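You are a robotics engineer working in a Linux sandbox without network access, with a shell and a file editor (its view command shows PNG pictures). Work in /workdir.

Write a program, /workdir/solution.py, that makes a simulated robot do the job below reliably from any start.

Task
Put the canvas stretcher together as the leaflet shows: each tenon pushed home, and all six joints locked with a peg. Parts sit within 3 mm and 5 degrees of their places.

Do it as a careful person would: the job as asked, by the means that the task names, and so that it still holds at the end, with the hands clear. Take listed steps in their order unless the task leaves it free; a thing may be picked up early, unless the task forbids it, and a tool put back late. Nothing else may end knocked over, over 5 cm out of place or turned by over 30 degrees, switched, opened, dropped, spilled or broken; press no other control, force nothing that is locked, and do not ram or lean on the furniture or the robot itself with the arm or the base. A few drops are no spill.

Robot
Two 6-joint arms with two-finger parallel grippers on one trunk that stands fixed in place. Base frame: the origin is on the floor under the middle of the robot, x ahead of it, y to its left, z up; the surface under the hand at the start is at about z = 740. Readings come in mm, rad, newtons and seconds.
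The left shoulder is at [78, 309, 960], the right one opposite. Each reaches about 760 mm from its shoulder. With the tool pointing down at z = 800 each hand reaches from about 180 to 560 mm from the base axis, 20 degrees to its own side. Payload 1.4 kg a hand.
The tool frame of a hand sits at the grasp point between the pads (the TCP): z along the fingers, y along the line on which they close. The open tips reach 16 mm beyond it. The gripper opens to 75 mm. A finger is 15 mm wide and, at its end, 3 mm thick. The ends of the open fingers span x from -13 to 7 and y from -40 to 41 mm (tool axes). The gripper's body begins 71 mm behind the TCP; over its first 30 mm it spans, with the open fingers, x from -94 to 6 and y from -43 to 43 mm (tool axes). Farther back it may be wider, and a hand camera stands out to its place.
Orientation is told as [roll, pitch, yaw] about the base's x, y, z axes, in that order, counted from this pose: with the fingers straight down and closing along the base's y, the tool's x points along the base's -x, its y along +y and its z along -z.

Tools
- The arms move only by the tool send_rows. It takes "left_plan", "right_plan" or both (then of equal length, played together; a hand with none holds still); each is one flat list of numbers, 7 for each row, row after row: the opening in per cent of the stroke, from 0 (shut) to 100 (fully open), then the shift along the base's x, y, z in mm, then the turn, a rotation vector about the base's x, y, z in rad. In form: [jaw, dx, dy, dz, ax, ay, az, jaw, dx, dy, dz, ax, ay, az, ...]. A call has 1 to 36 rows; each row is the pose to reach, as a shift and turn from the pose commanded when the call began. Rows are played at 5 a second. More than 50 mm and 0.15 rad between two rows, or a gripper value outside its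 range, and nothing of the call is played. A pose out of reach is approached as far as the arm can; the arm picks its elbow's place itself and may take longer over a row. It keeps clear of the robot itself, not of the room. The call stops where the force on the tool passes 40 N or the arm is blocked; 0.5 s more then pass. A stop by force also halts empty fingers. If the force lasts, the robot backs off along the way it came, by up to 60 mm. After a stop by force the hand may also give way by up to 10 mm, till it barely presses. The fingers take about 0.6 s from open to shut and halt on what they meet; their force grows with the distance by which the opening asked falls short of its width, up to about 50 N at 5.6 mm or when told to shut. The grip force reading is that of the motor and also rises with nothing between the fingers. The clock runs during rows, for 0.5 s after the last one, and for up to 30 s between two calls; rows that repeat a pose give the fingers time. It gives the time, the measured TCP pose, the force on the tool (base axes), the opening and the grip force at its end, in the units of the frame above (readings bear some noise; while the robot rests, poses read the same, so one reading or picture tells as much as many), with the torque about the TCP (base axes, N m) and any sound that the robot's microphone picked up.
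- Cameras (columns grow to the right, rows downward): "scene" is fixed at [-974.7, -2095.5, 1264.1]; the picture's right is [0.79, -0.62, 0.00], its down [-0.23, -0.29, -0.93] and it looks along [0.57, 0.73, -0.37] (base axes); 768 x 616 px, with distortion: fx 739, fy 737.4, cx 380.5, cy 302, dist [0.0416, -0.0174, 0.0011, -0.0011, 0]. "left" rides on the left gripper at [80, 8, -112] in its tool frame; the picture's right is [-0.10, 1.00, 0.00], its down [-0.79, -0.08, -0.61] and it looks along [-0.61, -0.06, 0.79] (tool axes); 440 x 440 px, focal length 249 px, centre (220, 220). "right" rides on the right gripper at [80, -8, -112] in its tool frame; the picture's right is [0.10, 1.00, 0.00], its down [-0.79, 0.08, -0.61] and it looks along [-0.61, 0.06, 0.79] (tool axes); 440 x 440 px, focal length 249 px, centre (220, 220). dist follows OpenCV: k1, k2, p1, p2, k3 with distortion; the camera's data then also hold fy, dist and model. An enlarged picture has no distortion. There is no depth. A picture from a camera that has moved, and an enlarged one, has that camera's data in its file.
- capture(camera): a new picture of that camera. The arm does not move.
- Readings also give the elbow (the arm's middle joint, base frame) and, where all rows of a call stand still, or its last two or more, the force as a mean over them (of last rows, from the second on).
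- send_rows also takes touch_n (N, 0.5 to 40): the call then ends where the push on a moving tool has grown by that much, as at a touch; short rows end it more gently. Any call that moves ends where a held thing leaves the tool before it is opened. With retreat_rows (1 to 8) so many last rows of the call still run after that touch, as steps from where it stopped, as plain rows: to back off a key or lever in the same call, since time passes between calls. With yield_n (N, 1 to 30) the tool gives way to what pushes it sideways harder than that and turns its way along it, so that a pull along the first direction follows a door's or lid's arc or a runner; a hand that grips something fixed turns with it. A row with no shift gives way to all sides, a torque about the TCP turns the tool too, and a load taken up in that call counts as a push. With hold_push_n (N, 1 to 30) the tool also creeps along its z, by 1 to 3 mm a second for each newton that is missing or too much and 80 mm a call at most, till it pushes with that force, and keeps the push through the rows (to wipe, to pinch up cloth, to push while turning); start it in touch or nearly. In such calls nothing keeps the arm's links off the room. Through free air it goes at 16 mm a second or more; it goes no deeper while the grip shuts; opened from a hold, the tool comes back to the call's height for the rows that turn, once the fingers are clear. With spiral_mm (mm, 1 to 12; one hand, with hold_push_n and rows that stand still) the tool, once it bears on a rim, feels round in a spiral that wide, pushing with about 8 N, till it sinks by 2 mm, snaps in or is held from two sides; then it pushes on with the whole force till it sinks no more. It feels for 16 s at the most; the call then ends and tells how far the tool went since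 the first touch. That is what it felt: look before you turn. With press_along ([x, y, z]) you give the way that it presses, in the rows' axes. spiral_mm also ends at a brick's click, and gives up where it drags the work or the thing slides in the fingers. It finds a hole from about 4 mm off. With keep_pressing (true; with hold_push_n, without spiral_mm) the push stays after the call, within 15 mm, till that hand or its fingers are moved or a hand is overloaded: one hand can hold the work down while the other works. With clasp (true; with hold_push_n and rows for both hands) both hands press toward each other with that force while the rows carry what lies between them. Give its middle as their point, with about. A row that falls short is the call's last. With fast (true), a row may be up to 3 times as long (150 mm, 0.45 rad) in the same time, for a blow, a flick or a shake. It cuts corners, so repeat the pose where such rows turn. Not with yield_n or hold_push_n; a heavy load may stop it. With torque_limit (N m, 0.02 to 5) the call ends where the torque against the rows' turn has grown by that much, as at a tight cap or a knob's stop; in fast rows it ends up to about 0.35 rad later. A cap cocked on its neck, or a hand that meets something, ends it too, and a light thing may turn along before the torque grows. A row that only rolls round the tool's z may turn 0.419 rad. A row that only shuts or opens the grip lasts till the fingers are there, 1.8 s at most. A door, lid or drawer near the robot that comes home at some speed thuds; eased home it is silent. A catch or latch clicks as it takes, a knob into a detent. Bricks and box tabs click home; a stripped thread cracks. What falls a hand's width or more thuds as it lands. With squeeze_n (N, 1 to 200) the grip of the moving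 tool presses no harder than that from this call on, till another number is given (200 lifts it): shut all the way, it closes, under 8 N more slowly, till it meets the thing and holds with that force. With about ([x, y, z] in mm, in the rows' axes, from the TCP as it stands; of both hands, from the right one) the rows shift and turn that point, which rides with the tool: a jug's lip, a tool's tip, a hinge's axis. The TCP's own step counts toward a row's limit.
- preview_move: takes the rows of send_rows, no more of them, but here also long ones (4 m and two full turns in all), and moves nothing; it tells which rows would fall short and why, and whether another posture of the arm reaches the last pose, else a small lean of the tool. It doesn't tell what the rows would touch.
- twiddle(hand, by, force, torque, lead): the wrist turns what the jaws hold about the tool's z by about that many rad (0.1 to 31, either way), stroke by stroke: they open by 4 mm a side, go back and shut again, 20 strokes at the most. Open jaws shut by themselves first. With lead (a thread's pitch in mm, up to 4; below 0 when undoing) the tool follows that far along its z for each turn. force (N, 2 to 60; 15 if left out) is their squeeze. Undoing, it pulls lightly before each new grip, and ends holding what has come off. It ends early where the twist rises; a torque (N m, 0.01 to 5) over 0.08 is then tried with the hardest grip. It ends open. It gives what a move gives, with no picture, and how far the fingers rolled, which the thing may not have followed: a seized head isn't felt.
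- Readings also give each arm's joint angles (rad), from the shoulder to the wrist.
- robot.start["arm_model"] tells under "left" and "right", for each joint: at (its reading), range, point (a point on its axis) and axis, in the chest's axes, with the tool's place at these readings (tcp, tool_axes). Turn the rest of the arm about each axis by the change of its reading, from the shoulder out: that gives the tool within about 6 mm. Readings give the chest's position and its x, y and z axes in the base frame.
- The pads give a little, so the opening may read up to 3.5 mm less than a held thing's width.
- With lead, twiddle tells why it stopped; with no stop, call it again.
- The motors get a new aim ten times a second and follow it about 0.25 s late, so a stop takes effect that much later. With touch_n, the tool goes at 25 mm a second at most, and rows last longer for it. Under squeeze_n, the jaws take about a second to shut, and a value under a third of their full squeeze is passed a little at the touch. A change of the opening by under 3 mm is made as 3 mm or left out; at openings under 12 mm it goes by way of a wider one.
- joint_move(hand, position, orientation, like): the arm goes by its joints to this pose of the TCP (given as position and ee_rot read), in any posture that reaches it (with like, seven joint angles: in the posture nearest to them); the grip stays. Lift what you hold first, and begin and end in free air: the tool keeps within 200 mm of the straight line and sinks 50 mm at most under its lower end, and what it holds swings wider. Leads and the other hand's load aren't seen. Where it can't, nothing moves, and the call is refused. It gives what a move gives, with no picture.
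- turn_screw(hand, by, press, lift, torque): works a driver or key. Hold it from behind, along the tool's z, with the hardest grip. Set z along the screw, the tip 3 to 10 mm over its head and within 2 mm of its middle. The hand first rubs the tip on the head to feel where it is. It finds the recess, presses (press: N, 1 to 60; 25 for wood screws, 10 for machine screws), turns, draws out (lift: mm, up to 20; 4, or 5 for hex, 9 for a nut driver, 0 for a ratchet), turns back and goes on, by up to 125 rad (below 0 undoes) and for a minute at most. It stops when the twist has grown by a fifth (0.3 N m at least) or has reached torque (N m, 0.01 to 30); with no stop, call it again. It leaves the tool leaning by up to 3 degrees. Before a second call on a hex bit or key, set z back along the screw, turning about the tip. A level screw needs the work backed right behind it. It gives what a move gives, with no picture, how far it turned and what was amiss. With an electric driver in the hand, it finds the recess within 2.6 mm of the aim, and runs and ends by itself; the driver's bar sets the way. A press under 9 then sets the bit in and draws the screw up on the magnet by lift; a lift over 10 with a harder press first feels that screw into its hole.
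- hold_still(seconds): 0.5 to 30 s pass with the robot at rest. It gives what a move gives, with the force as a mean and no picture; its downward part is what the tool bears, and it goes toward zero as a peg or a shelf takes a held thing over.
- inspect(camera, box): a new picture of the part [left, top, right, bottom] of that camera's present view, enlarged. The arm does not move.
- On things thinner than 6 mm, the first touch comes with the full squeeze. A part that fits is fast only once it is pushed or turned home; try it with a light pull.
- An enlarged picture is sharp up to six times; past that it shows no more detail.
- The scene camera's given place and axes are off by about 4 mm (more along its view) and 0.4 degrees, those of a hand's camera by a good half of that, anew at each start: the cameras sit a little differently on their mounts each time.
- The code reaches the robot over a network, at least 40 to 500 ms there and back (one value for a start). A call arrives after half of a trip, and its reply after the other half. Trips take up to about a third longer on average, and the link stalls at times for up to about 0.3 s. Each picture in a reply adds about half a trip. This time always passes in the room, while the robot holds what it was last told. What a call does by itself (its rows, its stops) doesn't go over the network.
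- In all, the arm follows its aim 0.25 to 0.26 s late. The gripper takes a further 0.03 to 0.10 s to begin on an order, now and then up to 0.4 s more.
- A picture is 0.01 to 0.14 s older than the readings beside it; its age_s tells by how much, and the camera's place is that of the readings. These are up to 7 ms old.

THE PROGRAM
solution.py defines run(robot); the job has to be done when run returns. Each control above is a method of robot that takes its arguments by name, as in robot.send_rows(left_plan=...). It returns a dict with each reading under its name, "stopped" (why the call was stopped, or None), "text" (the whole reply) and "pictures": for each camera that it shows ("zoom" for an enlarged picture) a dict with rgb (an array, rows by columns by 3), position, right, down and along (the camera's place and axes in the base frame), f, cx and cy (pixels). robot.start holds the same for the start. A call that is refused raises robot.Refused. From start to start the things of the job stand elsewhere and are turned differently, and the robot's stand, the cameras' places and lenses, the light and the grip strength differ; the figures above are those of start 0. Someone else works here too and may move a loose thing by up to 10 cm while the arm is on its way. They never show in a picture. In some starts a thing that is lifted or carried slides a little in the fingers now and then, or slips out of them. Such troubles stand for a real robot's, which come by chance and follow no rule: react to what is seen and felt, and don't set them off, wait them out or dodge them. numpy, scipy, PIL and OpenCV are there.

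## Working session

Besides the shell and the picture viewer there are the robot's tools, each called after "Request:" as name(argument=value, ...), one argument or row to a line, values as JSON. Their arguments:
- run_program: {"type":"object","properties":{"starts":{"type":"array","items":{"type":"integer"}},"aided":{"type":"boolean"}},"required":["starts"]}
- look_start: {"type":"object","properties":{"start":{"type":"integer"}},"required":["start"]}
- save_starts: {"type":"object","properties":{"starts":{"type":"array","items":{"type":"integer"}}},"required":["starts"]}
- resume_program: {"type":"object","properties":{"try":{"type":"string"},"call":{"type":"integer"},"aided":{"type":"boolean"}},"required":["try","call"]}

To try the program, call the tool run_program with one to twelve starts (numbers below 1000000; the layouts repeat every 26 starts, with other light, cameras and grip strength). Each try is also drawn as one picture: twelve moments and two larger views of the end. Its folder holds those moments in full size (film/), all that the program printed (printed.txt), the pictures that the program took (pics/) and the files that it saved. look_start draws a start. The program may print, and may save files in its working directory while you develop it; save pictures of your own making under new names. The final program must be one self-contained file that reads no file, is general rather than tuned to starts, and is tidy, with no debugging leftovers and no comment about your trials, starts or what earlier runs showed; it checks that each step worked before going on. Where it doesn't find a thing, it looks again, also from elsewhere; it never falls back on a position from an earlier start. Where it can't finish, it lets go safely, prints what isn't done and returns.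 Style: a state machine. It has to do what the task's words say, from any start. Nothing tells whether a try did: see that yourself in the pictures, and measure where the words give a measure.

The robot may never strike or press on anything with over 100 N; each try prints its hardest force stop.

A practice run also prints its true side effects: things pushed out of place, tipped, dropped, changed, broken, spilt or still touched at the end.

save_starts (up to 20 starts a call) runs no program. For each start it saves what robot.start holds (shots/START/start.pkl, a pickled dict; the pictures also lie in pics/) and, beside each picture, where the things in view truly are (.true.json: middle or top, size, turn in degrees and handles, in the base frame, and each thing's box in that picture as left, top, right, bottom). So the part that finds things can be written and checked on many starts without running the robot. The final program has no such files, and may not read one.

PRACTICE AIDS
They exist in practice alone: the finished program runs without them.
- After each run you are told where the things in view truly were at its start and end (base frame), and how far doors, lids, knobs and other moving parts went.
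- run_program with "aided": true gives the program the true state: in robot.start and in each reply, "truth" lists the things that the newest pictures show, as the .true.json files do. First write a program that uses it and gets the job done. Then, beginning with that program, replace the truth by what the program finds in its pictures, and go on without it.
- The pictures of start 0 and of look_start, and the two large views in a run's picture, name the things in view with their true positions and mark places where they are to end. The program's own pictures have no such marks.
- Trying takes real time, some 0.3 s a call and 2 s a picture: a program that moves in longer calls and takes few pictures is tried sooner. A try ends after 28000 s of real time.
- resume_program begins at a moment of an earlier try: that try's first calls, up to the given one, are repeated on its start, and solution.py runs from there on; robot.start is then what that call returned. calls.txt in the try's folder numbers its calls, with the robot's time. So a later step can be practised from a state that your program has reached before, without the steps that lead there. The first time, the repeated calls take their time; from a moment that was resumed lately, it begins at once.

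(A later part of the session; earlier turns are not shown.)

View /tmp/m.png

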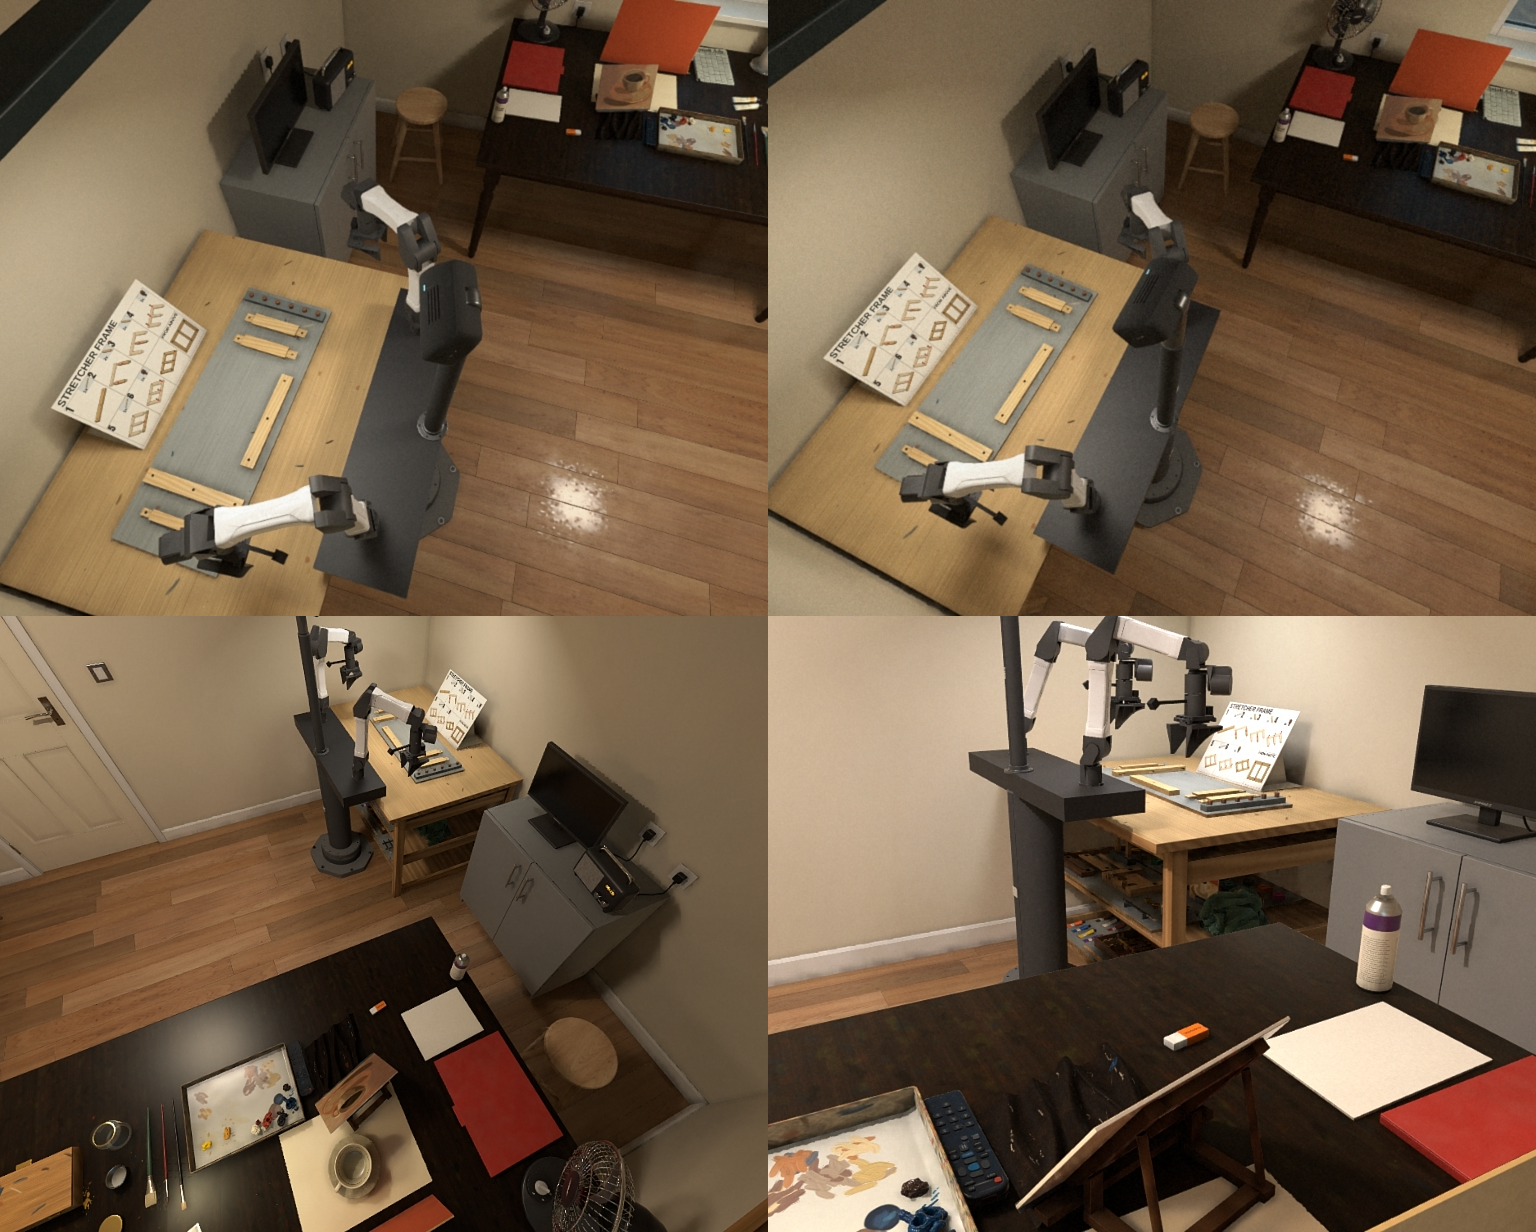

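```bash
mkdir -p /workdir/dev; cd /workdir; cat > dev/base.py <<'E'
import numpy as np, cv2, pickle, time
from scipy.spatial.transform import Rotation as Rot
R0=np.diag([-1.,1.,-1.])
def rot_of(rpy): return Rot.from_euler('xyz',rpy).as_matrix()@R0
class Arm:
    def __init__(s,robot,side):
        s.robot=robot; s.side=side; s.last=robot.start
        s.p=np.array(robot.start[side+'_position'],float); s.R=rot_of(robot.start[side+'_ee_rot']); s.jaw=100
    def meas(s): return np.array(s.last[s.side+'_position']),rot_of(s.last[s.side+'_ee_rot'])
    def go(s,p=None,R=None,jaw=None,step=30,hold=1,**kw):
        p=s.p if p is None else np.array(p,float); R=s.R if R is None else R; jaw=s.jaw if jaw is None else jaw
        d=p-s.p; w=Rot.from_matrix(R@s.R.T).as_rotvec()
        n=int(max(1,np.ceil(np.linalg.norm(d)/step),np.ceil(np.linalg.norm(w)/0.12)))
        rows=[]
        for i in list(range(1,n+1))+[n]*hold: rows+=[float(jaw),*map(float,d*i/n),*map(float,w*i/n)]
        r=s.robot.send_rows(**{s.side+'_plan':rows},**kw)
        s.last=r; s.p=p; s.R=R; s.jaw=jaw
        return r
def slim(r): return {k:v for k,v in r.items()}
E
cat dev/base.py > solution.py; cat >> solution.py <<'E'
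def run(robot):
    print(robot.start.keys()); print(robot.start.get('truth'))
    L=Arm(robot,'left'); Rr=Arm(robot,'right')
    r=Rr.go([420,-80,940]); print(r['text']); print(r.keys(), r['pictures'].keys())
    r=robot.capture(camera='right'); print(r['text'])
    r=Rr.go([520,-60,930],rot_of([0,-0.7,0])); print(r['text'])
    r=robot.capture(camera='right'); print(r['text'])
    r=Rr.go([520,-60,1020],rot_of([0,-0.9,0])); print(r['text'])
    r=robot.capture(camera='right'); print(r['text'])
    r=Rr.go([420,-250,900],rot_of([0,0,0])); print(r['text'])
    r=robot.capture(camera='right'); print(r['text'])
    r=Rr.go([520,-250,900],rot_of([0,0.4,0])); print(r['text'])
    r=robot.capture(camera='right'); print(r['text'])
    r=robot.inspect(camera='right',box=[110,50,330,270]); print(r['text'], {k:(v if k!='rgb' else v.shape) for k,v in r['pictures']['zoom'].items()})
E
```

```text
(no output)
```

Request:
run_program(
  starts=[0],
  aided=true,
)

```text
start 0: the program ran to its end; ended at 16 s after 11 calls; force stops 0; side effects: none; picture: runs/004_start0/film.png
truly, at the start (base frame, mm): long stretcher bar middle [450.0, 69.0, 761.0], turned -91.0 degrees; long stretcher bar middle [570.0, 322.0, 761.0], turned 179.0 degrees; short stretcher bar middle [560.0, -158.0, 761.0], turned -91.0 degrees; short stretcher bar middle [559.0, -243.0, 761.0], turned -91.0 degrees; narrow cross brace middle [572.0, 412.0, 761.0], turned -91.0 degrees; locking peg middle [432.0, -320.0, 768.0], turned -91.0 degrees; locking peg middle [482.0, -321.0, 768.0], turned -91.0 degrees; locking peg middle [532.0, -322.0, 768.0], turned -91.0 degrees; locking peg middle [582.0, -323.0, 768.0], turned -91.0 degrees; locking peg middle [632.0, -324.0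, 768.0], turned -91.0 degrees; locking peg middle [682.0, -325.0, 768.0], turned -91.0 degrees
truly, at the end (base frame, mm): long stretcher bar middle [450.0, 69.0, 761.0], turned -91.0 degrees; long stretcher bar middle [570.0, 322.0, 761.0], turned 179.0 degrees; short stretcher bar middle [560.0, -158.0, 761.0], turned -91.0 degrees; short stretcher bar middle [559.0, -243.0, 761.0], turned -91.0 degrees; narrow cross brace middle [572.0, 412.0, 761.0], turned -91.0 degrees; locking peg middle [432.0, -320.0, 768.0], turned -91.0 degrees; locking peg middle [482.0, -321.0, 768.0], turned -91.0 degrees; locking peg middle [532.0, -322.0, 768.0], turned -91.0 degrees; locking peg middle [582.0, -323.0, 768.0], turned -91.0 degrees; locking peg middle [632.0, -324.0, 768.0], turned -91.0 degrees; locking peg middle [682.0, -325.0, 768.0], turned -91.0 degrees; stretcher work board middle [565.0, 67.0, 755.0], turned -91.0 degrees
595, 1.442, 1.581, -0.45]
left_elbow: [101.0, 320.2, 1223.1]
right_position: [519.7, -62.2, 1015.9]
right_ee_rot: [0.0, -0.888, -0.003]
right_ft_force: [0.0, 0.3, -0.8]
right_moment: [0.02, 0.01, -0.03]
right_finger_gap: 75.0
right_finger_force: 0.1
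right_joint angles: [0.586, 0.41, 0.0, 1.382, 0.553, 2.018, 0.4]
right_elbow: [164.0, -231.0, 1201.9]
right joints allow a turn about the tool's z of: [1.571, -2.443]
chest position: [0.1, -0.1, 959.9]
chest axes: [[1.0, 0.0, 0.0], [0.0, 1.0, 0.0], [0.0, 0.0, 1.0]]
taken
time: 12.8
left_position: [284.0, 430.7, 1011.9]
left_ee_rot: [0.012, -0.002, -0.002]
left_ft_force: [1.3, -0.1, 0.4]
left_moment: [-0.03, 0.02, -0.01]
left_finger_gap: 75.0
left_finger_force: 0.0
left_joint angles: [-0.449, 0.099, 0.0, 1.595, 1.442, 1.581, -0.45]
left_elbow: [101.0, 320.2, 1223.1]
right_position: [419.9, -249.4, 900.9]
right_ee_rot: [-0.004, -0.007, 0.0]
right_ft_force: [0.0, 0.7, 0.4]
right_moment: [-0.05, -0.01, 0.0]
right_finger_gap: 75.0
right_finger_force: 0.1
right_joint angles: [0.126, 0.545, 0.0, 1.442, 1.148, 1.574, 0.127]
right_elbow: [216.0, -280.0, 1186.0]
right joints allow a turn about the tool's z of: [1.92, -2.269]
chest position: [0.1, -0.1, 959.9]
chest axes: [[1.0, 0.0, 0.0], [0.0, 1.0, 0.0], [0.0, 0.0, 1.0]]
taken
time: 14.6
left_position: [284.0, 430.7, 1011.9]
left_ee_rot: [0.012, -0.002, -0.002]
left_ft_force: [-0.2, 0.2, -0.3]
left_moment: [0.01, -0.01, 0.02]
left_finger_gap: 75.0
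left_finger_force: 0.1
left_joint angles: [-0.449, 0.099, 0.0, 1.595, 1.442, 1.581, -0.45]
left_elbow: [101.0, 320.2, 1223.1]
right_position: [465.2, -248.8, 896.4]
right_ee_rot: [0.0, 0.133, -0.002]
right_ft_force: [-8.0, -0.7, -1.6]
right_moment: [0.03, -0.24, 0.0]
right_finger_gap: 75.0
right_finger_force: 0.0
right_joint angles: [0.108, 0.927, 0.0, 0.843, 1.503, 1.557, 0.108]
right_elbow: [290.0, -275.0, 1118.1]
right hand out of reach, approached as far as the arm can: row 2 (row 2: joint 4 at its end (1 is at the shoulder); short by 11.0 mm and 0.035 rad)
right joints allow a turn about the tool's z of: [1.92, -2.269]
chest position: [0.1, -0.1, 959.9]
chest axes: [[1.0, 0.0, 0.0001], [0.0, 1.0, 0.0], [-0.0001, 0.0, 1.0]]
taken
2.00 times; it has an f, cx and cy of its own {'position': array([ 401.3, -256.1, 1017.5]), 'right': array([-0.0953,  0.9953,  0.0116]), 'down': array([0.8596, 0.0765, 0.505 ]), 'along': array([ 0.5019,  0.0581, -0.863 ]), 'f': 498.2, 'cx': 220.0, 'cy': 340.0, 'age_s': 0.02, 'rgb': (440, 440, 3)}
```

```bash
cd /workdir; ls -R runs/004_start0; cat runs/004_start0/calls.txt; head -c 3500 runs/004_start0/printed.txt | cut -c1-600
cat > dev/mont.py <<'E'
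import sys
from PIL import Image, ImageDraw
def mont(files,out='/tmp/m.png',cols=3,scale=1,flip=False):
    ims=[Image.open(f).convert('RGB') for f in files]
    if flip: ims=[i.rotate(180) for i in ims]
    ims=[i.resize((int(i.width*scale),int(i.height*scale)),Image.LANCZOS) for i in ims]
    w=max(i.width for i in ims);h=max(i.height for i in ims)
    cols=min(cols,len(ims))
    W=Image.new('RGB',(w*cols,h*((len(ims)+cols-1)//cols)))
    for k,i in enumerate(ims):
        ImageDraw.Draw(i).text((3,3),files[k].split('/')[-1],fill=(0,255,0))
        W.paste(i,((k%cols)*w,(k//cols)*h))
    W.save(out)
if __name__=='__main__':
    mont(sys.argv[4:],cols=int(sys.argv[1]),scale=float(sys.argv[2]),flip=sys.argv[3]=='1')
E
python3 dev/mont.py 3 1.2 1 runs/004_start0/pics/0{0[1-9],1*}_*.png
```

```text
runs/004_start0:
calls.txt
film
film.png
pics
printed.txt
solution.py

runs/004_start0/film:
00_0s.png
01_0s.png
02_7s.png
03_7s.png
04_7s.png
05_7s.png
06_13s.png
07_13s.png
08_13s.png
09_13s.png
10_16s.png
11_16s.png

runs/004_start0/pics:
000_left.json
000_left.png
000_right.json
000_right.png
000_scene.json
000_scene.png
002_right.json
002_right.png
005_right.json
005_right.png
007_right.json
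007_right.png
010_right.json
010_right.png
012_right.json
012_right.png
013_zoom.json
013_zoom.png
1 4.1 s send_rows
2 4.5 s capture
3 7.0 s send_rows
4 7.4 s capture
5 9.3 s send_rows
6 9.7 s capture
7 12.8 s send_rows
8 13.1 s capture
9 14.6 s send_rows
10 15.0 s capture
11 15.5 s inspect
dict_keys(['stopped', 'text', 'time', 'left_position', 'left_ee_rot', 'left_ft_force', 'left_moment', 'left_finger_gap', 'left_finger_force', 'left_joint angles', 'left_elbow', 'right_position', 'right_ee_rot', 'right_ft_force', 'right_moment', 'right_finger_gap', 'right_finger_force', 'right_joint angles', 'right_elbow', 'chest position', 'chest axes', 'truth', 'pictures', 'arm_model'])
[{'name': 'long stretcher bar', 'centre': [450.0, 69.0, 761.0], 'size': [300.0, 40.0, 18.0], 'yaw': -91.0, 'tilt': 0, 'foot_top_z': [752.0, 770.0]}, {'name': 'long stretcher bar', 'centre': [570.0, 322.0, 761.0], 'size': [300.0, 40.0, 18.0], 'yaw': 179.0, 'tilt': 0, 'foot_top_z': [752.0, 770.0]}, {'name': 'short stretcher bar', 'centre': [560.0, -158.0, 761.0], 'size': [40.0, 224.0, 18.0], 'yaw': -91.0, 'tilt': 0, 'foot_top_z': [752.0, 770.0]}, {'name': 'short stretcher bar', 'centre': [559.0, -243.0, 761.0], 'size': [40.0, 224.0, 18.0], 'yaw': -91.0, 'tilt': 0, 'foot_top_z': [752.0, 770.0]}, 
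time: 4.1
left_position: [284.0, 430.7, 1011.9]
left_ee_rot: [0.012, -0.002, -0.002]
left_ft_force: [0.0, 0.1, -0.3]
left_moment: [0.04, 0.02, 0.02]
left_finger_gap: 75.0
left_finger_force: 0.0
left_joint angles: [-0.449, 0.099, 0.0, 1.595, 1.442, 1.581, -0.45]
left_elbow: [101.0, 320.2, 1223.1]
right_position: [419.9, -78.5, 940.7]
right_ee_rot: [0.0, 0.0, 0.002]
right_ft_force: [-2.3, -1.3, -1.4]
right_moment: [0.05, 0.01, 0.01]
right_finger_gap: 75.0
right_finger_force: 0.0
right_joint angles: [0.501, 0.812, 0.0, 0.841, 1.489, 1.571, 0.501]
right_elbow: [245.9, -198.2, 1141.8]
right joints allow a turn about the tool's z of: [1.571, -2.618]
chest position: [0.1, -0.1, 959.9]
chest axes: [[1.0, 0.0, 0.0], [0.0, 1.0, 0.0], [0.0, 0.0, 1.0]]
dict_keys(['stopped', 'text', 'time', 'left_position', 'left_ee_rot', 'left_ft_force', 'left_moment', 'left_finger_gap', 'left_finger_force', 'left_joint angles', 'left_elbow', 'right_position', 'right_ee_rot', 'right_ft_force', 'right_moment', 'right_finger_gap', 'right_finger_force', 'right_joint angles', 'right_elbow', "right joints allow a turn about the tool's z of", 'chest position', 'chest axes', 'truth', 'pictures']) dict_keys([])
taken
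time: 7.0
left_position: [284.0, 430.7, 1011.9]
left_ee_rot: [0.012, -0.002, -0.002]
left_ft_force: [0.6, -0.4, -0.6]
left_moment: [0.02, -0.01, 0.01]
left_finger_gap: 75.0
left_finger_force: 0.0
left_joint angles: [-0.449, 0.099, 0.0, 1.595, 1.442, 1.581, -0.45]
left_elbow: [101.0, 320.2, 1223.1]
right_pos
```

View /tmp/m.png

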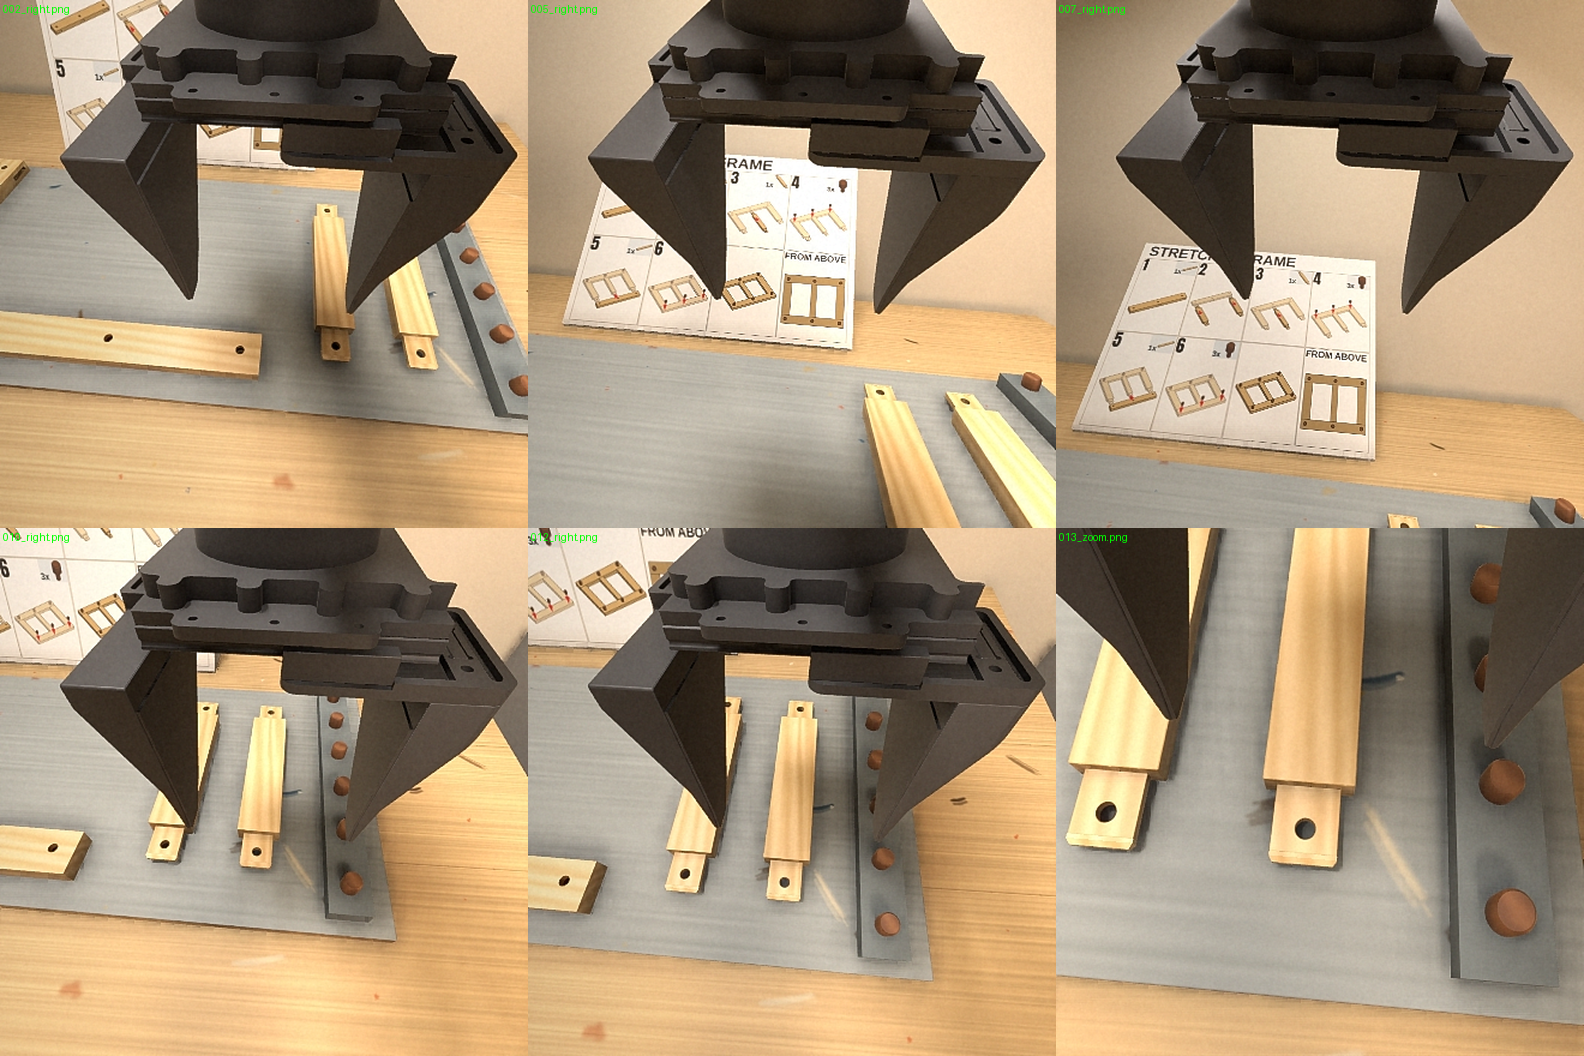

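```bash
cd /workdir; cat dev/base.py > solution.py; cat >> solution.py <<'E'
def proj(c,P):
    d=np.array(P,float)-c['position']; z=d@c['along']
    return np.array([c['cx']+c['f']*(d@c['right'])/z, c['cy']+c['f']*(d@c['down'])/z])
def zoom(robot,side,c,P,h):
    u,v=proj(c,P); u=min(max(u,h),440-h); v=min(max(v,h),440-h)
    return robot.inspect(camera=side,box=[int(u-h),int(v-h),int(u+h),int(v+h)])
def run(robot):
    L=Arm(robot,'left'); Rr=Arm(robot,'right')
    r=Rr.go([420,-80,940])
    r=Rr.go([580,-20,1020],rot_of([0,-1.0,0]))
    r=robot.capture(camera='right')
    for b in ([100,0,400,300],[240,110,380,250],[110,110,250,250],[240,10,400,170],[100,10,260,170]):
        robot.inspect(camera='right',box=b)
    r=Rr.go([450,-100,940],rot_of([0,0,0]))
    r=Rr.go([560,170,800],rot_of([0.5,0,0])@np.eye(3) if 0 else Rot.from_euler('z',1.2).as_matrix()@rot_of([0,-0.3,0])); print(r['text'])
    r=robot.capture(camera='right'); c=r['pictures']['right']
    zoom(robot,'right',c,[570,302,761],80)
    zoom(robot,'right',c,[570,302,761],37)
    zoom(robot,'right',c,[440,304,761],37)
    r=Rr.go([450,-100,900],rot_of([0,0,0]))
    r=Rr.go([450,-280,830],rot_of([0,-0.3,0]))
    r=robot.capture(camera='right'); c=r['pictures']['right']
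    zoom(robot,'right',c,[462,-241,761],37)
    zoom(robot,'right',c,[432,-320,776],37)
    r=Rr.go([350,-280,800],rot_of([0,-0.5,0]))
    r=robot.capture(camera='right'); c=r['pictures']['right']
    zoom(robot,'right',c,[462,-241,761],37)
    zoom(robot,'right',c,[432,-320,776],37)
E
```

```text
(no output)
```

Request:
run_program(
  starts=[0],
)

```text
start 0: the program ran to its end; ended at 27 s after 23 calls; force stops 0; side effects: none; picture: runs/005_start0/film.png
truly, at the start (base frame, mm): long stretcher bar middle [450.0, 69.0, 761.0], turned -91.0 degrees; long stretcher bar middle [570.0, 322.0, 761.0], turned 179.0 degrees; short stretcher bar middle [560.0, -158.0, 761.0], turned -91.0 degrees; short stretcher bar middle [559.0, -243.0, 761.0], turned -91.0 degrees; narrow cross brace middle [572.0, 412.0, 761.0], turned -91.0 degrees; locking peg middle [432.0, -320.0, 768.0], turned -91.0 degrees; locking peg middle [482.0, -321.0, 768.0], turned -91.0 degrees; locking peg middle [532.0, -322.0, 768.0], turned -91.0 degrees; locking peg middle [582.0, -323.0, 768.0], turned -91.0 degrees; locking peg middle [632.0, -324.0, 768.0], turned -91.0 degrees; locking peg middle [682.0, -325.0, 768.0], turned -91.0 degrees
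truly, at the end (base frame, mm): long stretcher bar middle [450.0, 69.0, 761.0], turned -91.0 degrees; long stretcher bar middle [570.0, 322.0, 761.0], turned 179.0 degrees; short stretcher bar middle [560.0, -158.0, 761.0], turned -91.0 degrees; short stretcher bar middle [559.0, -243.0, 761.0], turned -91.0 degrees; narrow cross brace middle [572.0, 412.0, 761.0], turned -91.0 degrees; locking peg middle [432.0, -320.0, 768.0], turned -91.0 degrees; locking peg middle [482.0, -321.0, 768.0], turned -91.0 degrees; locking peg middle [532.0, -322.0, 768.0], turned -91.0 degrees; locking peg middle [582.0, -323.0, 768.0], turned -91.0 degrees; locking peg middle [632.0, -324.0, 768.0], turned -91.0 degrees; locking peg middle [682.0, -325.0, 768.0], turned -91.0 degrees
time: 14.7
left_position: [284.0, 430.7, 1011.9]
left_ee_rot: [0.012, -0.002, -0.002]
left_ft_force: [0.3, -1.0, -0.8]
left_moment: [-0.01, 0.0, -0.02]
left_finger_gap: 75.0
left_finger_force: 0.0
left_joint angles: [-0.449, 0.099, 0.0, 1.595, 1.442, 1.581, -0.45]
left_elbow: [101.0, 320.2, 1223.1]
right_position: [477.4, -60.1, 926.6]
right_ee_rot: [0.033, -0.145, 0.135]
right_ft_force: [-7.3, -3.7, -3.2]
right_moment: [0.12, -0.22, 0.01]
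right_finger_gap: 75.0
right_finger_force: 0.1
right_joint angles: [0.496, 1.023, 0.0, 0.492, 1.478, 1.59, 0.358]
right_elbow: [276.0, -183.1, 1097.0]
right hand out of reach, approached as far as the arm can: row 2 (row 2: joint 4 at its end (1 is at the shoulder); short by 20.0 mm and 0.07 rad)
right joints allow a turn about the tool's z of: [1.745, -0.175]
chest position: [0.1, -0.1, 959.9]
chest axes: [[1.0, 0.0, 0.0], [0.0, 1.0, 0.0], [0.0, 0.0, 1.0]]
```

```bash
cd /workdir; ls runs/005_start0/pics/*.png; python3 dev/mont.py 3 1.2 1 $(ls runs/005_start0/pics/*.png | tail -n +4 | head -6); cp /tmp/m.png /tmp/m1.png;  python3 dev/mont.py 3 1.2 1 $(ls runs/005_start0/pics/*.png | tail -n 6)
```

```text
runs/005_start0/pics/000_left.png
runs/005_start0/pics/000_right.png
runs/005_start0/pics/000_scene.png
runs/005_start0/pics/004_right.png
runs/005_start0/pics/005_zoom.png
runs/005_start0/pics/006_zoom.png
runs/005_start0/pics/007_zoom.png
runs/005_start0/pics/008_zoom.png
runs/005_start0/pics/009_zoom.png
runs/005_start0/pics/013_right.png
runs/005_start0/pics/014_zoom.png
runs/005_start0/pics/015_zoom.png
runs/005_start0/pics/016_zoom.png
runs/005_start0/pics/020_right.png
runs/005_start0/pics/021_zoom.png
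runs/005_start0/pics/022_zoom.png
runs/005_start0/pics/025_right.png
runs/005_start0/pics/026_zoom.png
runs/005_start0/pics/027_zoom.png
```

View /tmp/m1.png

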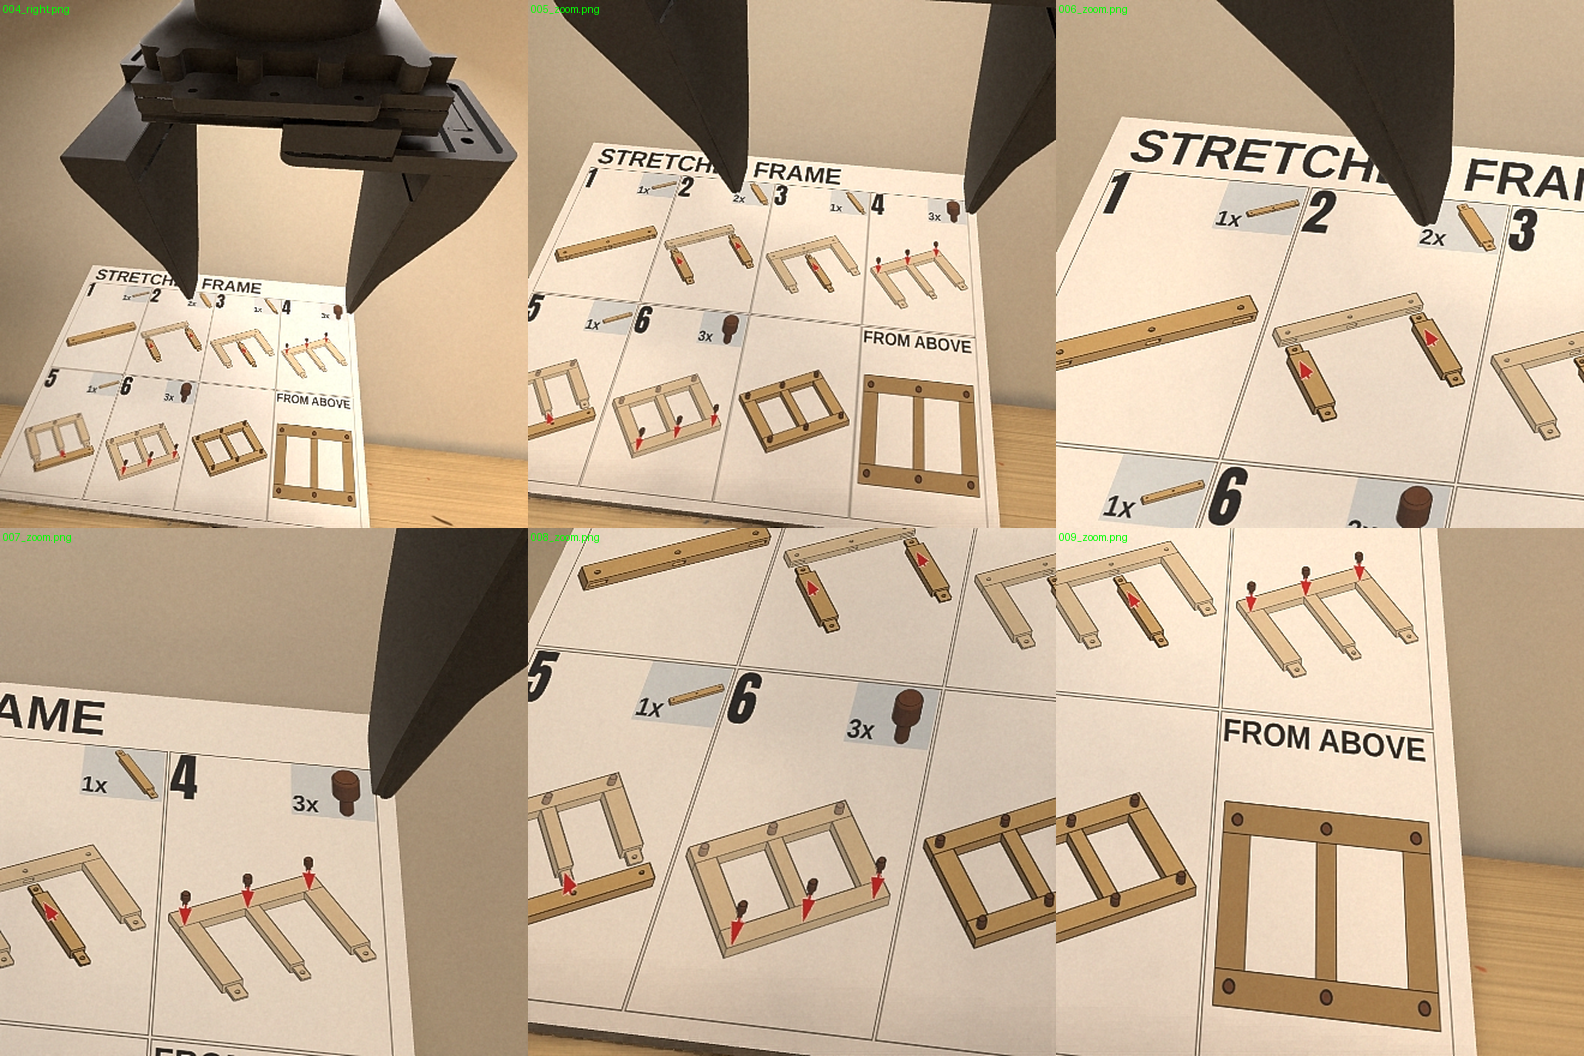

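View /tmp/m.png

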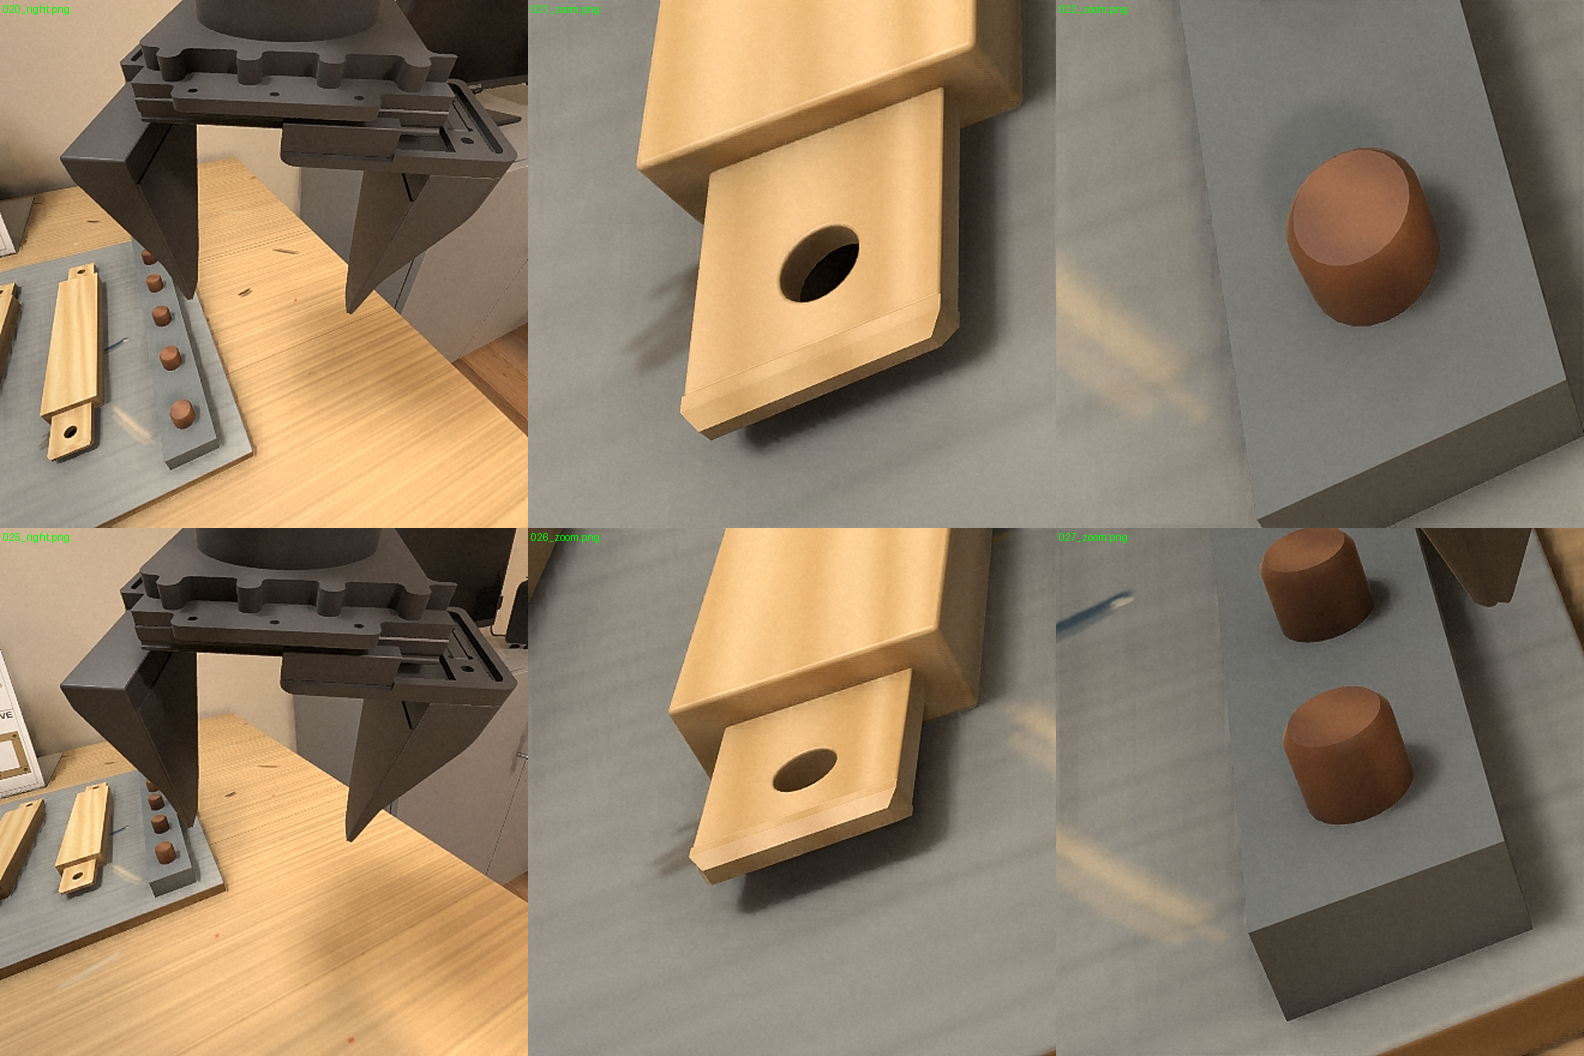

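```bash
cd /workdir; cat > dev/kin.py <<'E'
import numpy as np
from scipy.spatial.transform import Rotation as Rot
R0=np.diag([-1.,1.,-1.])
def rv(w): return Rot.from_rotvec(w).as_matrix()
def lg(R): return Rot.from_matrix(R).as_rotvec()
def rot_of(rpy): return Rot.from_euler('xyz',rpy).as_matrix()@R0
def hand(yaw,tilt,roll=0): return rot_of([np.radians(roll),-np.radians(tilt),np.radians(yaw)])
class Kin:
    def __init__(s,start,side):
        m=start['arm_model'][side]; J=[0,1,3,4,5,6]; s.J=J
        c=np.array(start['chest position'])
        s.at=np.array(m['at'])[J]; s.rng=np.array(m['range'])[J]
        s.pt=np.array(m['point'])[J]+c; s.ax=np.array(m['axis'])[J]; s.ax/=np.linalg.norm(s.ax,axis=1)[:,None]
        s.tcp=np.array(m['tcp'])+c; s.R=np.array(m['tool_axes']).T
        u,_,v=np.linalg.svd(s.R); s.R=u@v
    def fk(s,q,full=False):
        R=np.eye(3); t=np.zeros(3); P=[];A=[]
        for p,a,d in zip(s.pt,s.ax,q-s.at):
            P.append(R@p+t);A.append(R@a)
            Q=rv(a*d); t=t+R@(p-Q@p); R=R@Q
        p=R@s.tcp+t
        P=np.array(P);A=np.array(A)
        Jm=np.vstack([np.cross(A,p-P).T,A.T])
        return (p,R@s.R,Jm,P,A) if full else (p,R@s.R,Jm)
    def ik(s,p,R,q=None):
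        q=np.array([0,0.8,1.0,1.0,1.57,0]) if q is None else q.copy()
        W=np.array([1,1,1,200,200,200.])
        for i in range(60):
            pp,RR,J=s.fk(q); e=np.r_[p-pp,lg(R@RR.T)]*W
            if np.linalg.norm(e)<0.05: break
            J=J*W[:,None]; d=np.linalg.solve(J.T@J+25*np.eye(6),J.T@e)
            q=q+d*min(1,0.3/np.abs(d).max())
            q[2]=max(q[2],0.12)
        return q,np.linalg.norm(e),min((q-s.rng[:,0]).min(),(s.rng[:,1]-q).min())
E
cat > /tmp/r.py <<'E'
import sys,pickle; sys.path.insert(0,'dev')
from kin import *
s=pickle.load(open('shots/0/start.pkl','rb'))
K={k:Kin(s,k) for k in('left','right')}
print(K['right'].fk(np.array([0.586, 0.41, 1.382, 0.553, 2.018, 0.4]))[0])
print(K['right'].fk(np.array([0.108, 0.927, 0.843, 1.503, 1.557, 0.108]))[0])
def rng(side,p,yaw):
    ok=[]
    for t in range(-20,65,5):
        q,e,m=K[side].ik(np.array(p,float),hand(yaw,t))
        if e<0.5 and m>0.05 and q[2]>0.4: ok.append(t)
    print(side,p,yaw,(min(ok),max(ok)) if ok else None)
for z in (765,820):
  for side,p,yaw in [('right',(520,-165),0),('right',(570,-165),0),('right',(550,-70),0),('right',(600,-70),0),('right',(520,30),0),('right',(570,30),0),('right',(550,190),0),('left',(520,0),0),('left',(550,190),0),('left',(550,60),0),('left',(600,60),0),('left',(570,405),0),
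   ('left',(565,315),0),('left',(690,60),-90),('left',(690,190),-90),('left',(650,60),-90),('left',(650,140),-90),('right',(650,-20),90),('right',(690,-329),0),('right',(444,-329),0),('right',(450,190),50),('right',(450,60),40),('right',(650,-70),20),('right',(650,60),30),('right',(650,190),40),('right',(650,220),40),('left',(650,190),-10),('left',(450,0),-90),('left',(450,-30),-90),('right',(450,120),90),('right',(450,150),90),('right',(720,60),30),('left',(720,60),-20)]:
    rng(side,(*p,z),yaw)
E
python3 /tmp/r.py; python3 dev/mont.py 4 0.9 1 runs/005_start0/pics/01[3-6]*.png
```

```text
[ 519.98273529  -62.60766693 1016.03944229]
[ 465.32396586 -249.09167686  896.33093479]
right (520, -165, 765) 0 (0, 60)
right (570, -165, 765) 0 (10, 60)
right (550, -70, 765) 0 (15, 60)
right (600, -70, 765) 0 (25, 60)
right (520, 30, 765) 0 (25, 60)
right (570, 30, 765) 0 (35, 60)
right (550, 190, 765) 0 None
left (520, 0, 765) 0 (20, 60)
left (550, 190, 765) 0 (5, 60)
left (550, 60, 765) 0 (15, 60)
left (600, 60, 765) 0 (30, 60)
left (570, 405, 765) 0 (10, 60)
left (565, 315, 765) 0 (5, 60)
left (690, 60, 765) -90 None
left (690, 190, 765) -90 None
left (650, 60, 765) -90 None
left (650, 140, 765) -90 None
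right (650, -20, 765) 90 None
right (690, -329, 765) 0 (35, 60)
right (444, -329, 765) 0 (-20, 60)
right (450, 190, 765) 50 (35, 60)
right (450, 60, 765) 40 (15, 60)
right (650, -70, 765) 20 (35, 60)
right (650, 60, 765) 30 (55, 60)
right (650, 190, 765) 40 None
right (650, 220, 765) 40 None
left (650, 190, 765) -10 (30, 60)
left (450, 0, 765) -90 (0, 60)
left (450, -30, 765) -90 (5, 60)
right (450, 120, 765) 90 (25, 60)
right (450, 150, 765) 90 (35, 60)
right (720, 60, 765) 30 None
left (720, 60, 765) -20 (55, 60)
right (520, -165, 820) 0 (0, 60)
right (570, -165, 820) 0 (15, 60)
right (550, -70, 820) 0 (15, 60)
right (600, -70, 820) 0 (30, 60)
right (520, 30, 820) 0 (25, 60)
right (570, 30, 820) 0 (35, 60)
right (550, 190, 820) 0 None
left (520, 0, 820) 0 (20, 60)
left (550, 190, 820) 0 (10, 60)
left (550, 60, 820) 0 (20, 60)
left (600, 60, 820) 0 (30, 60)
left (570, 405, 820) 0 (10, 60)
left (565, 315, 820) 0 (10, 60)
left (690, 60, 820) -90 None
left (690, 190, 820) -90 None
left (650, 60, 820) -90 None
left (650, 140, 820) -90 None
right (650, -20, 820) 90 None
right (690, -329, 820) 0 (40, 60)
right (444, -329, 820) 0 (-15, 60)
right (450, 190, 820) 50 (35, 60)
right (450, 60, 820) 40 (15, 60)
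right (650, -70, 820) 20 (40, 60)
right (650, 60, 820) 30 (55, 60)
right (650, 190, 820) 40 None
right (650, 220, 820) 40 None
left (650, 190, 820) -10 (30, 60)
left (450, 0, 820) -90 (0, 60)
left (450, -30, 820) -90 (10, 60)
right (450, 120, 820) 90 (30, 60)
right (450, 150, 820) 90 (35, 60)
right (720, 60, 820) 30 None
left (720, 60, 820) -20 (55, 60)
```

View /workdir/runs/005_start0/film.png

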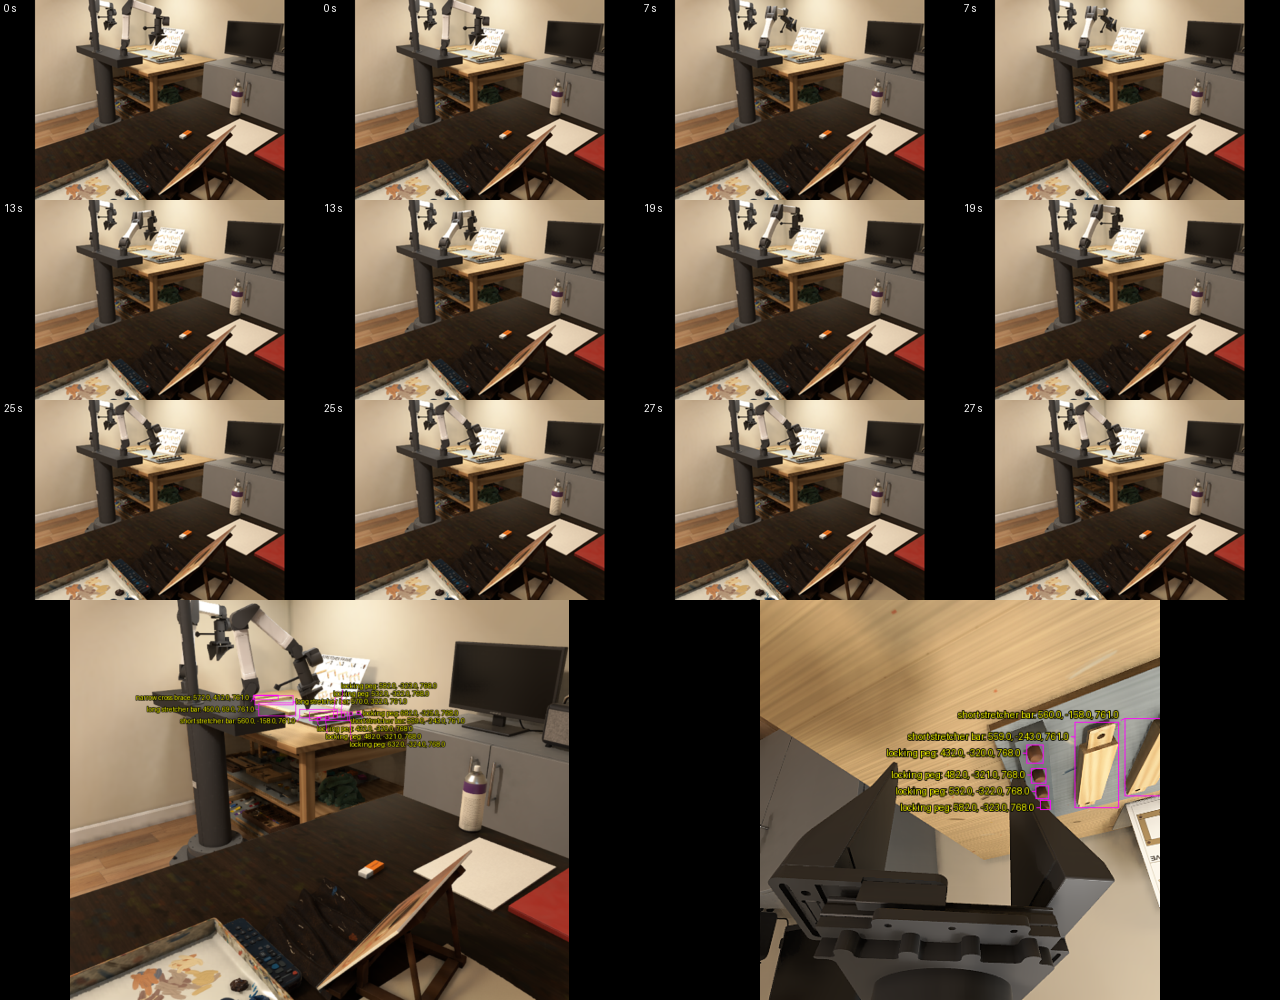

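```bash
cd /workdir; cat > dev/base.py <<'E'
import cv2, pickle, time
LOG=[]
class Arm:
    def __init__(s,robot,side):
        s.robot=robot; s.side=side; s.last=robot.start; s.jaw=100; s.kin=Kin(robot.start,side)
    def meas(s): return np.array(s.last[s.side+'_position']),rot_of(s.last[s.side+'_ee_rot'])
    def q(s): return np.array(s.last[s.side+'_joint angles'])[s.kin.J]
    def rel(s,d=(0,0,0),w=(0,0,0),jaw=None,step=30,hold=1,**kw):
        d=np.array(d,float); w=np.array(w,float); jaw=s.jaw if jaw is None else jaw
        n=int(max(1,np.ceil(np.linalg.norm(d)/step),np.ceil(np.linalg.norm(w)/0.1)))
        rows=[]
        for i in list(range(1,n+1))+[n]*hold: rows+=[float(jaw),*map(float,d*i/n),*map(float,w*i/n)]
        r=s.robot.send_rows(**{s.side+'_plan':rows},**kw)
        s.last=r; s.jaw=jaw
        if r['stopped'] or 'out of reach' in r['text']: print('STOP',r['stopped'],[l for l in r['text'].split('\n') if 'reach' in l])
        return r
    def go(s,p,R=None,**kw):
        p0,Rm=s.meas(); R=Rm if R is None else R
        return s.rel(np.array(p,float)-p0,lg(R@Rm.T),**kw)
    def shot(s,box=None,tag=''):
        r=s.robot.capture(camera=s.side) if box is None else s.robot.inspect(camera=s.side,box=box)
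        c=r['pictures'][s.side if box is None else 'zoom']
        LOG.append(dict(side=s.side,tag=tag,pic=c,read={k:v for k,v in s.last.items() if k not in('pictures','text')},box=box))
        return c
def save(robot):
    pickle.dump(dict(start=robot.start,log=LOG),open('log.pkl','wb'))
E
cat dev/kin.py dev/base.py > solution.py; cat >> solution.py <<'E'
def run(robot):
    L=Arm(robot,'left'); R=Arm(robot,'right')
    R.go([400,-350,900],hand(0,10))
    for p,y,t in [((480,-250,880),0,10),((520,-200,850),0,15),((560,-250,870),0,25),((520,-165,820),0,25),((480,-100,860),20,10),((520,-70,830),0,25),((500,0,850),30,25),((470,60,830),40,30),((460,140,830),60,40),((480,-80,850),70,15),((480,-200,850),90,10),((450,-200,850),-30,10),((470,-320,830),0,20),((600,-300,830),0,35),((480,-250,880),0,10)]:
        R.go(p,hand(y,t)); R.shot()
    R.go([400,-450,900],hand(0,10))
    for j in (100,75,53.3,37.3,21.3,0):
        R.rel(jaw=j,hold=3); R.shot(tag='jaw'); print(R.last['right_finger_gap'],R.last['right_finger_force'])
    R.shot([180,150,280,250],'jawz')
    L.go([400,350,900],hand(0,10))
    for p,y,t in [((520,350,880),0,10),((560,400,850),0,20),((520,315,820),0,25),((520,190,850),0,15),((480,60,850),0,20),((520,0,830),0,30),((460,60,850),-45,10),((450,0,830),-90,15),((450,100,850),-90,10),((520,280,850),60,15),((480,280,830),85,25),((520,350,880),0,10)]:
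        L.go(p,hand(y,t)); L.shot()
    L.go([400,520,900],hand(0,10))
    for j in (100,75,53.3,37.3,21.3,0):
        L.rel(jaw=j,hold=3); L.shot(tag='jaw')
    L.shot([160,150,260,250],'jawz')
    save(robot)
E
```

```text
(no output)
```

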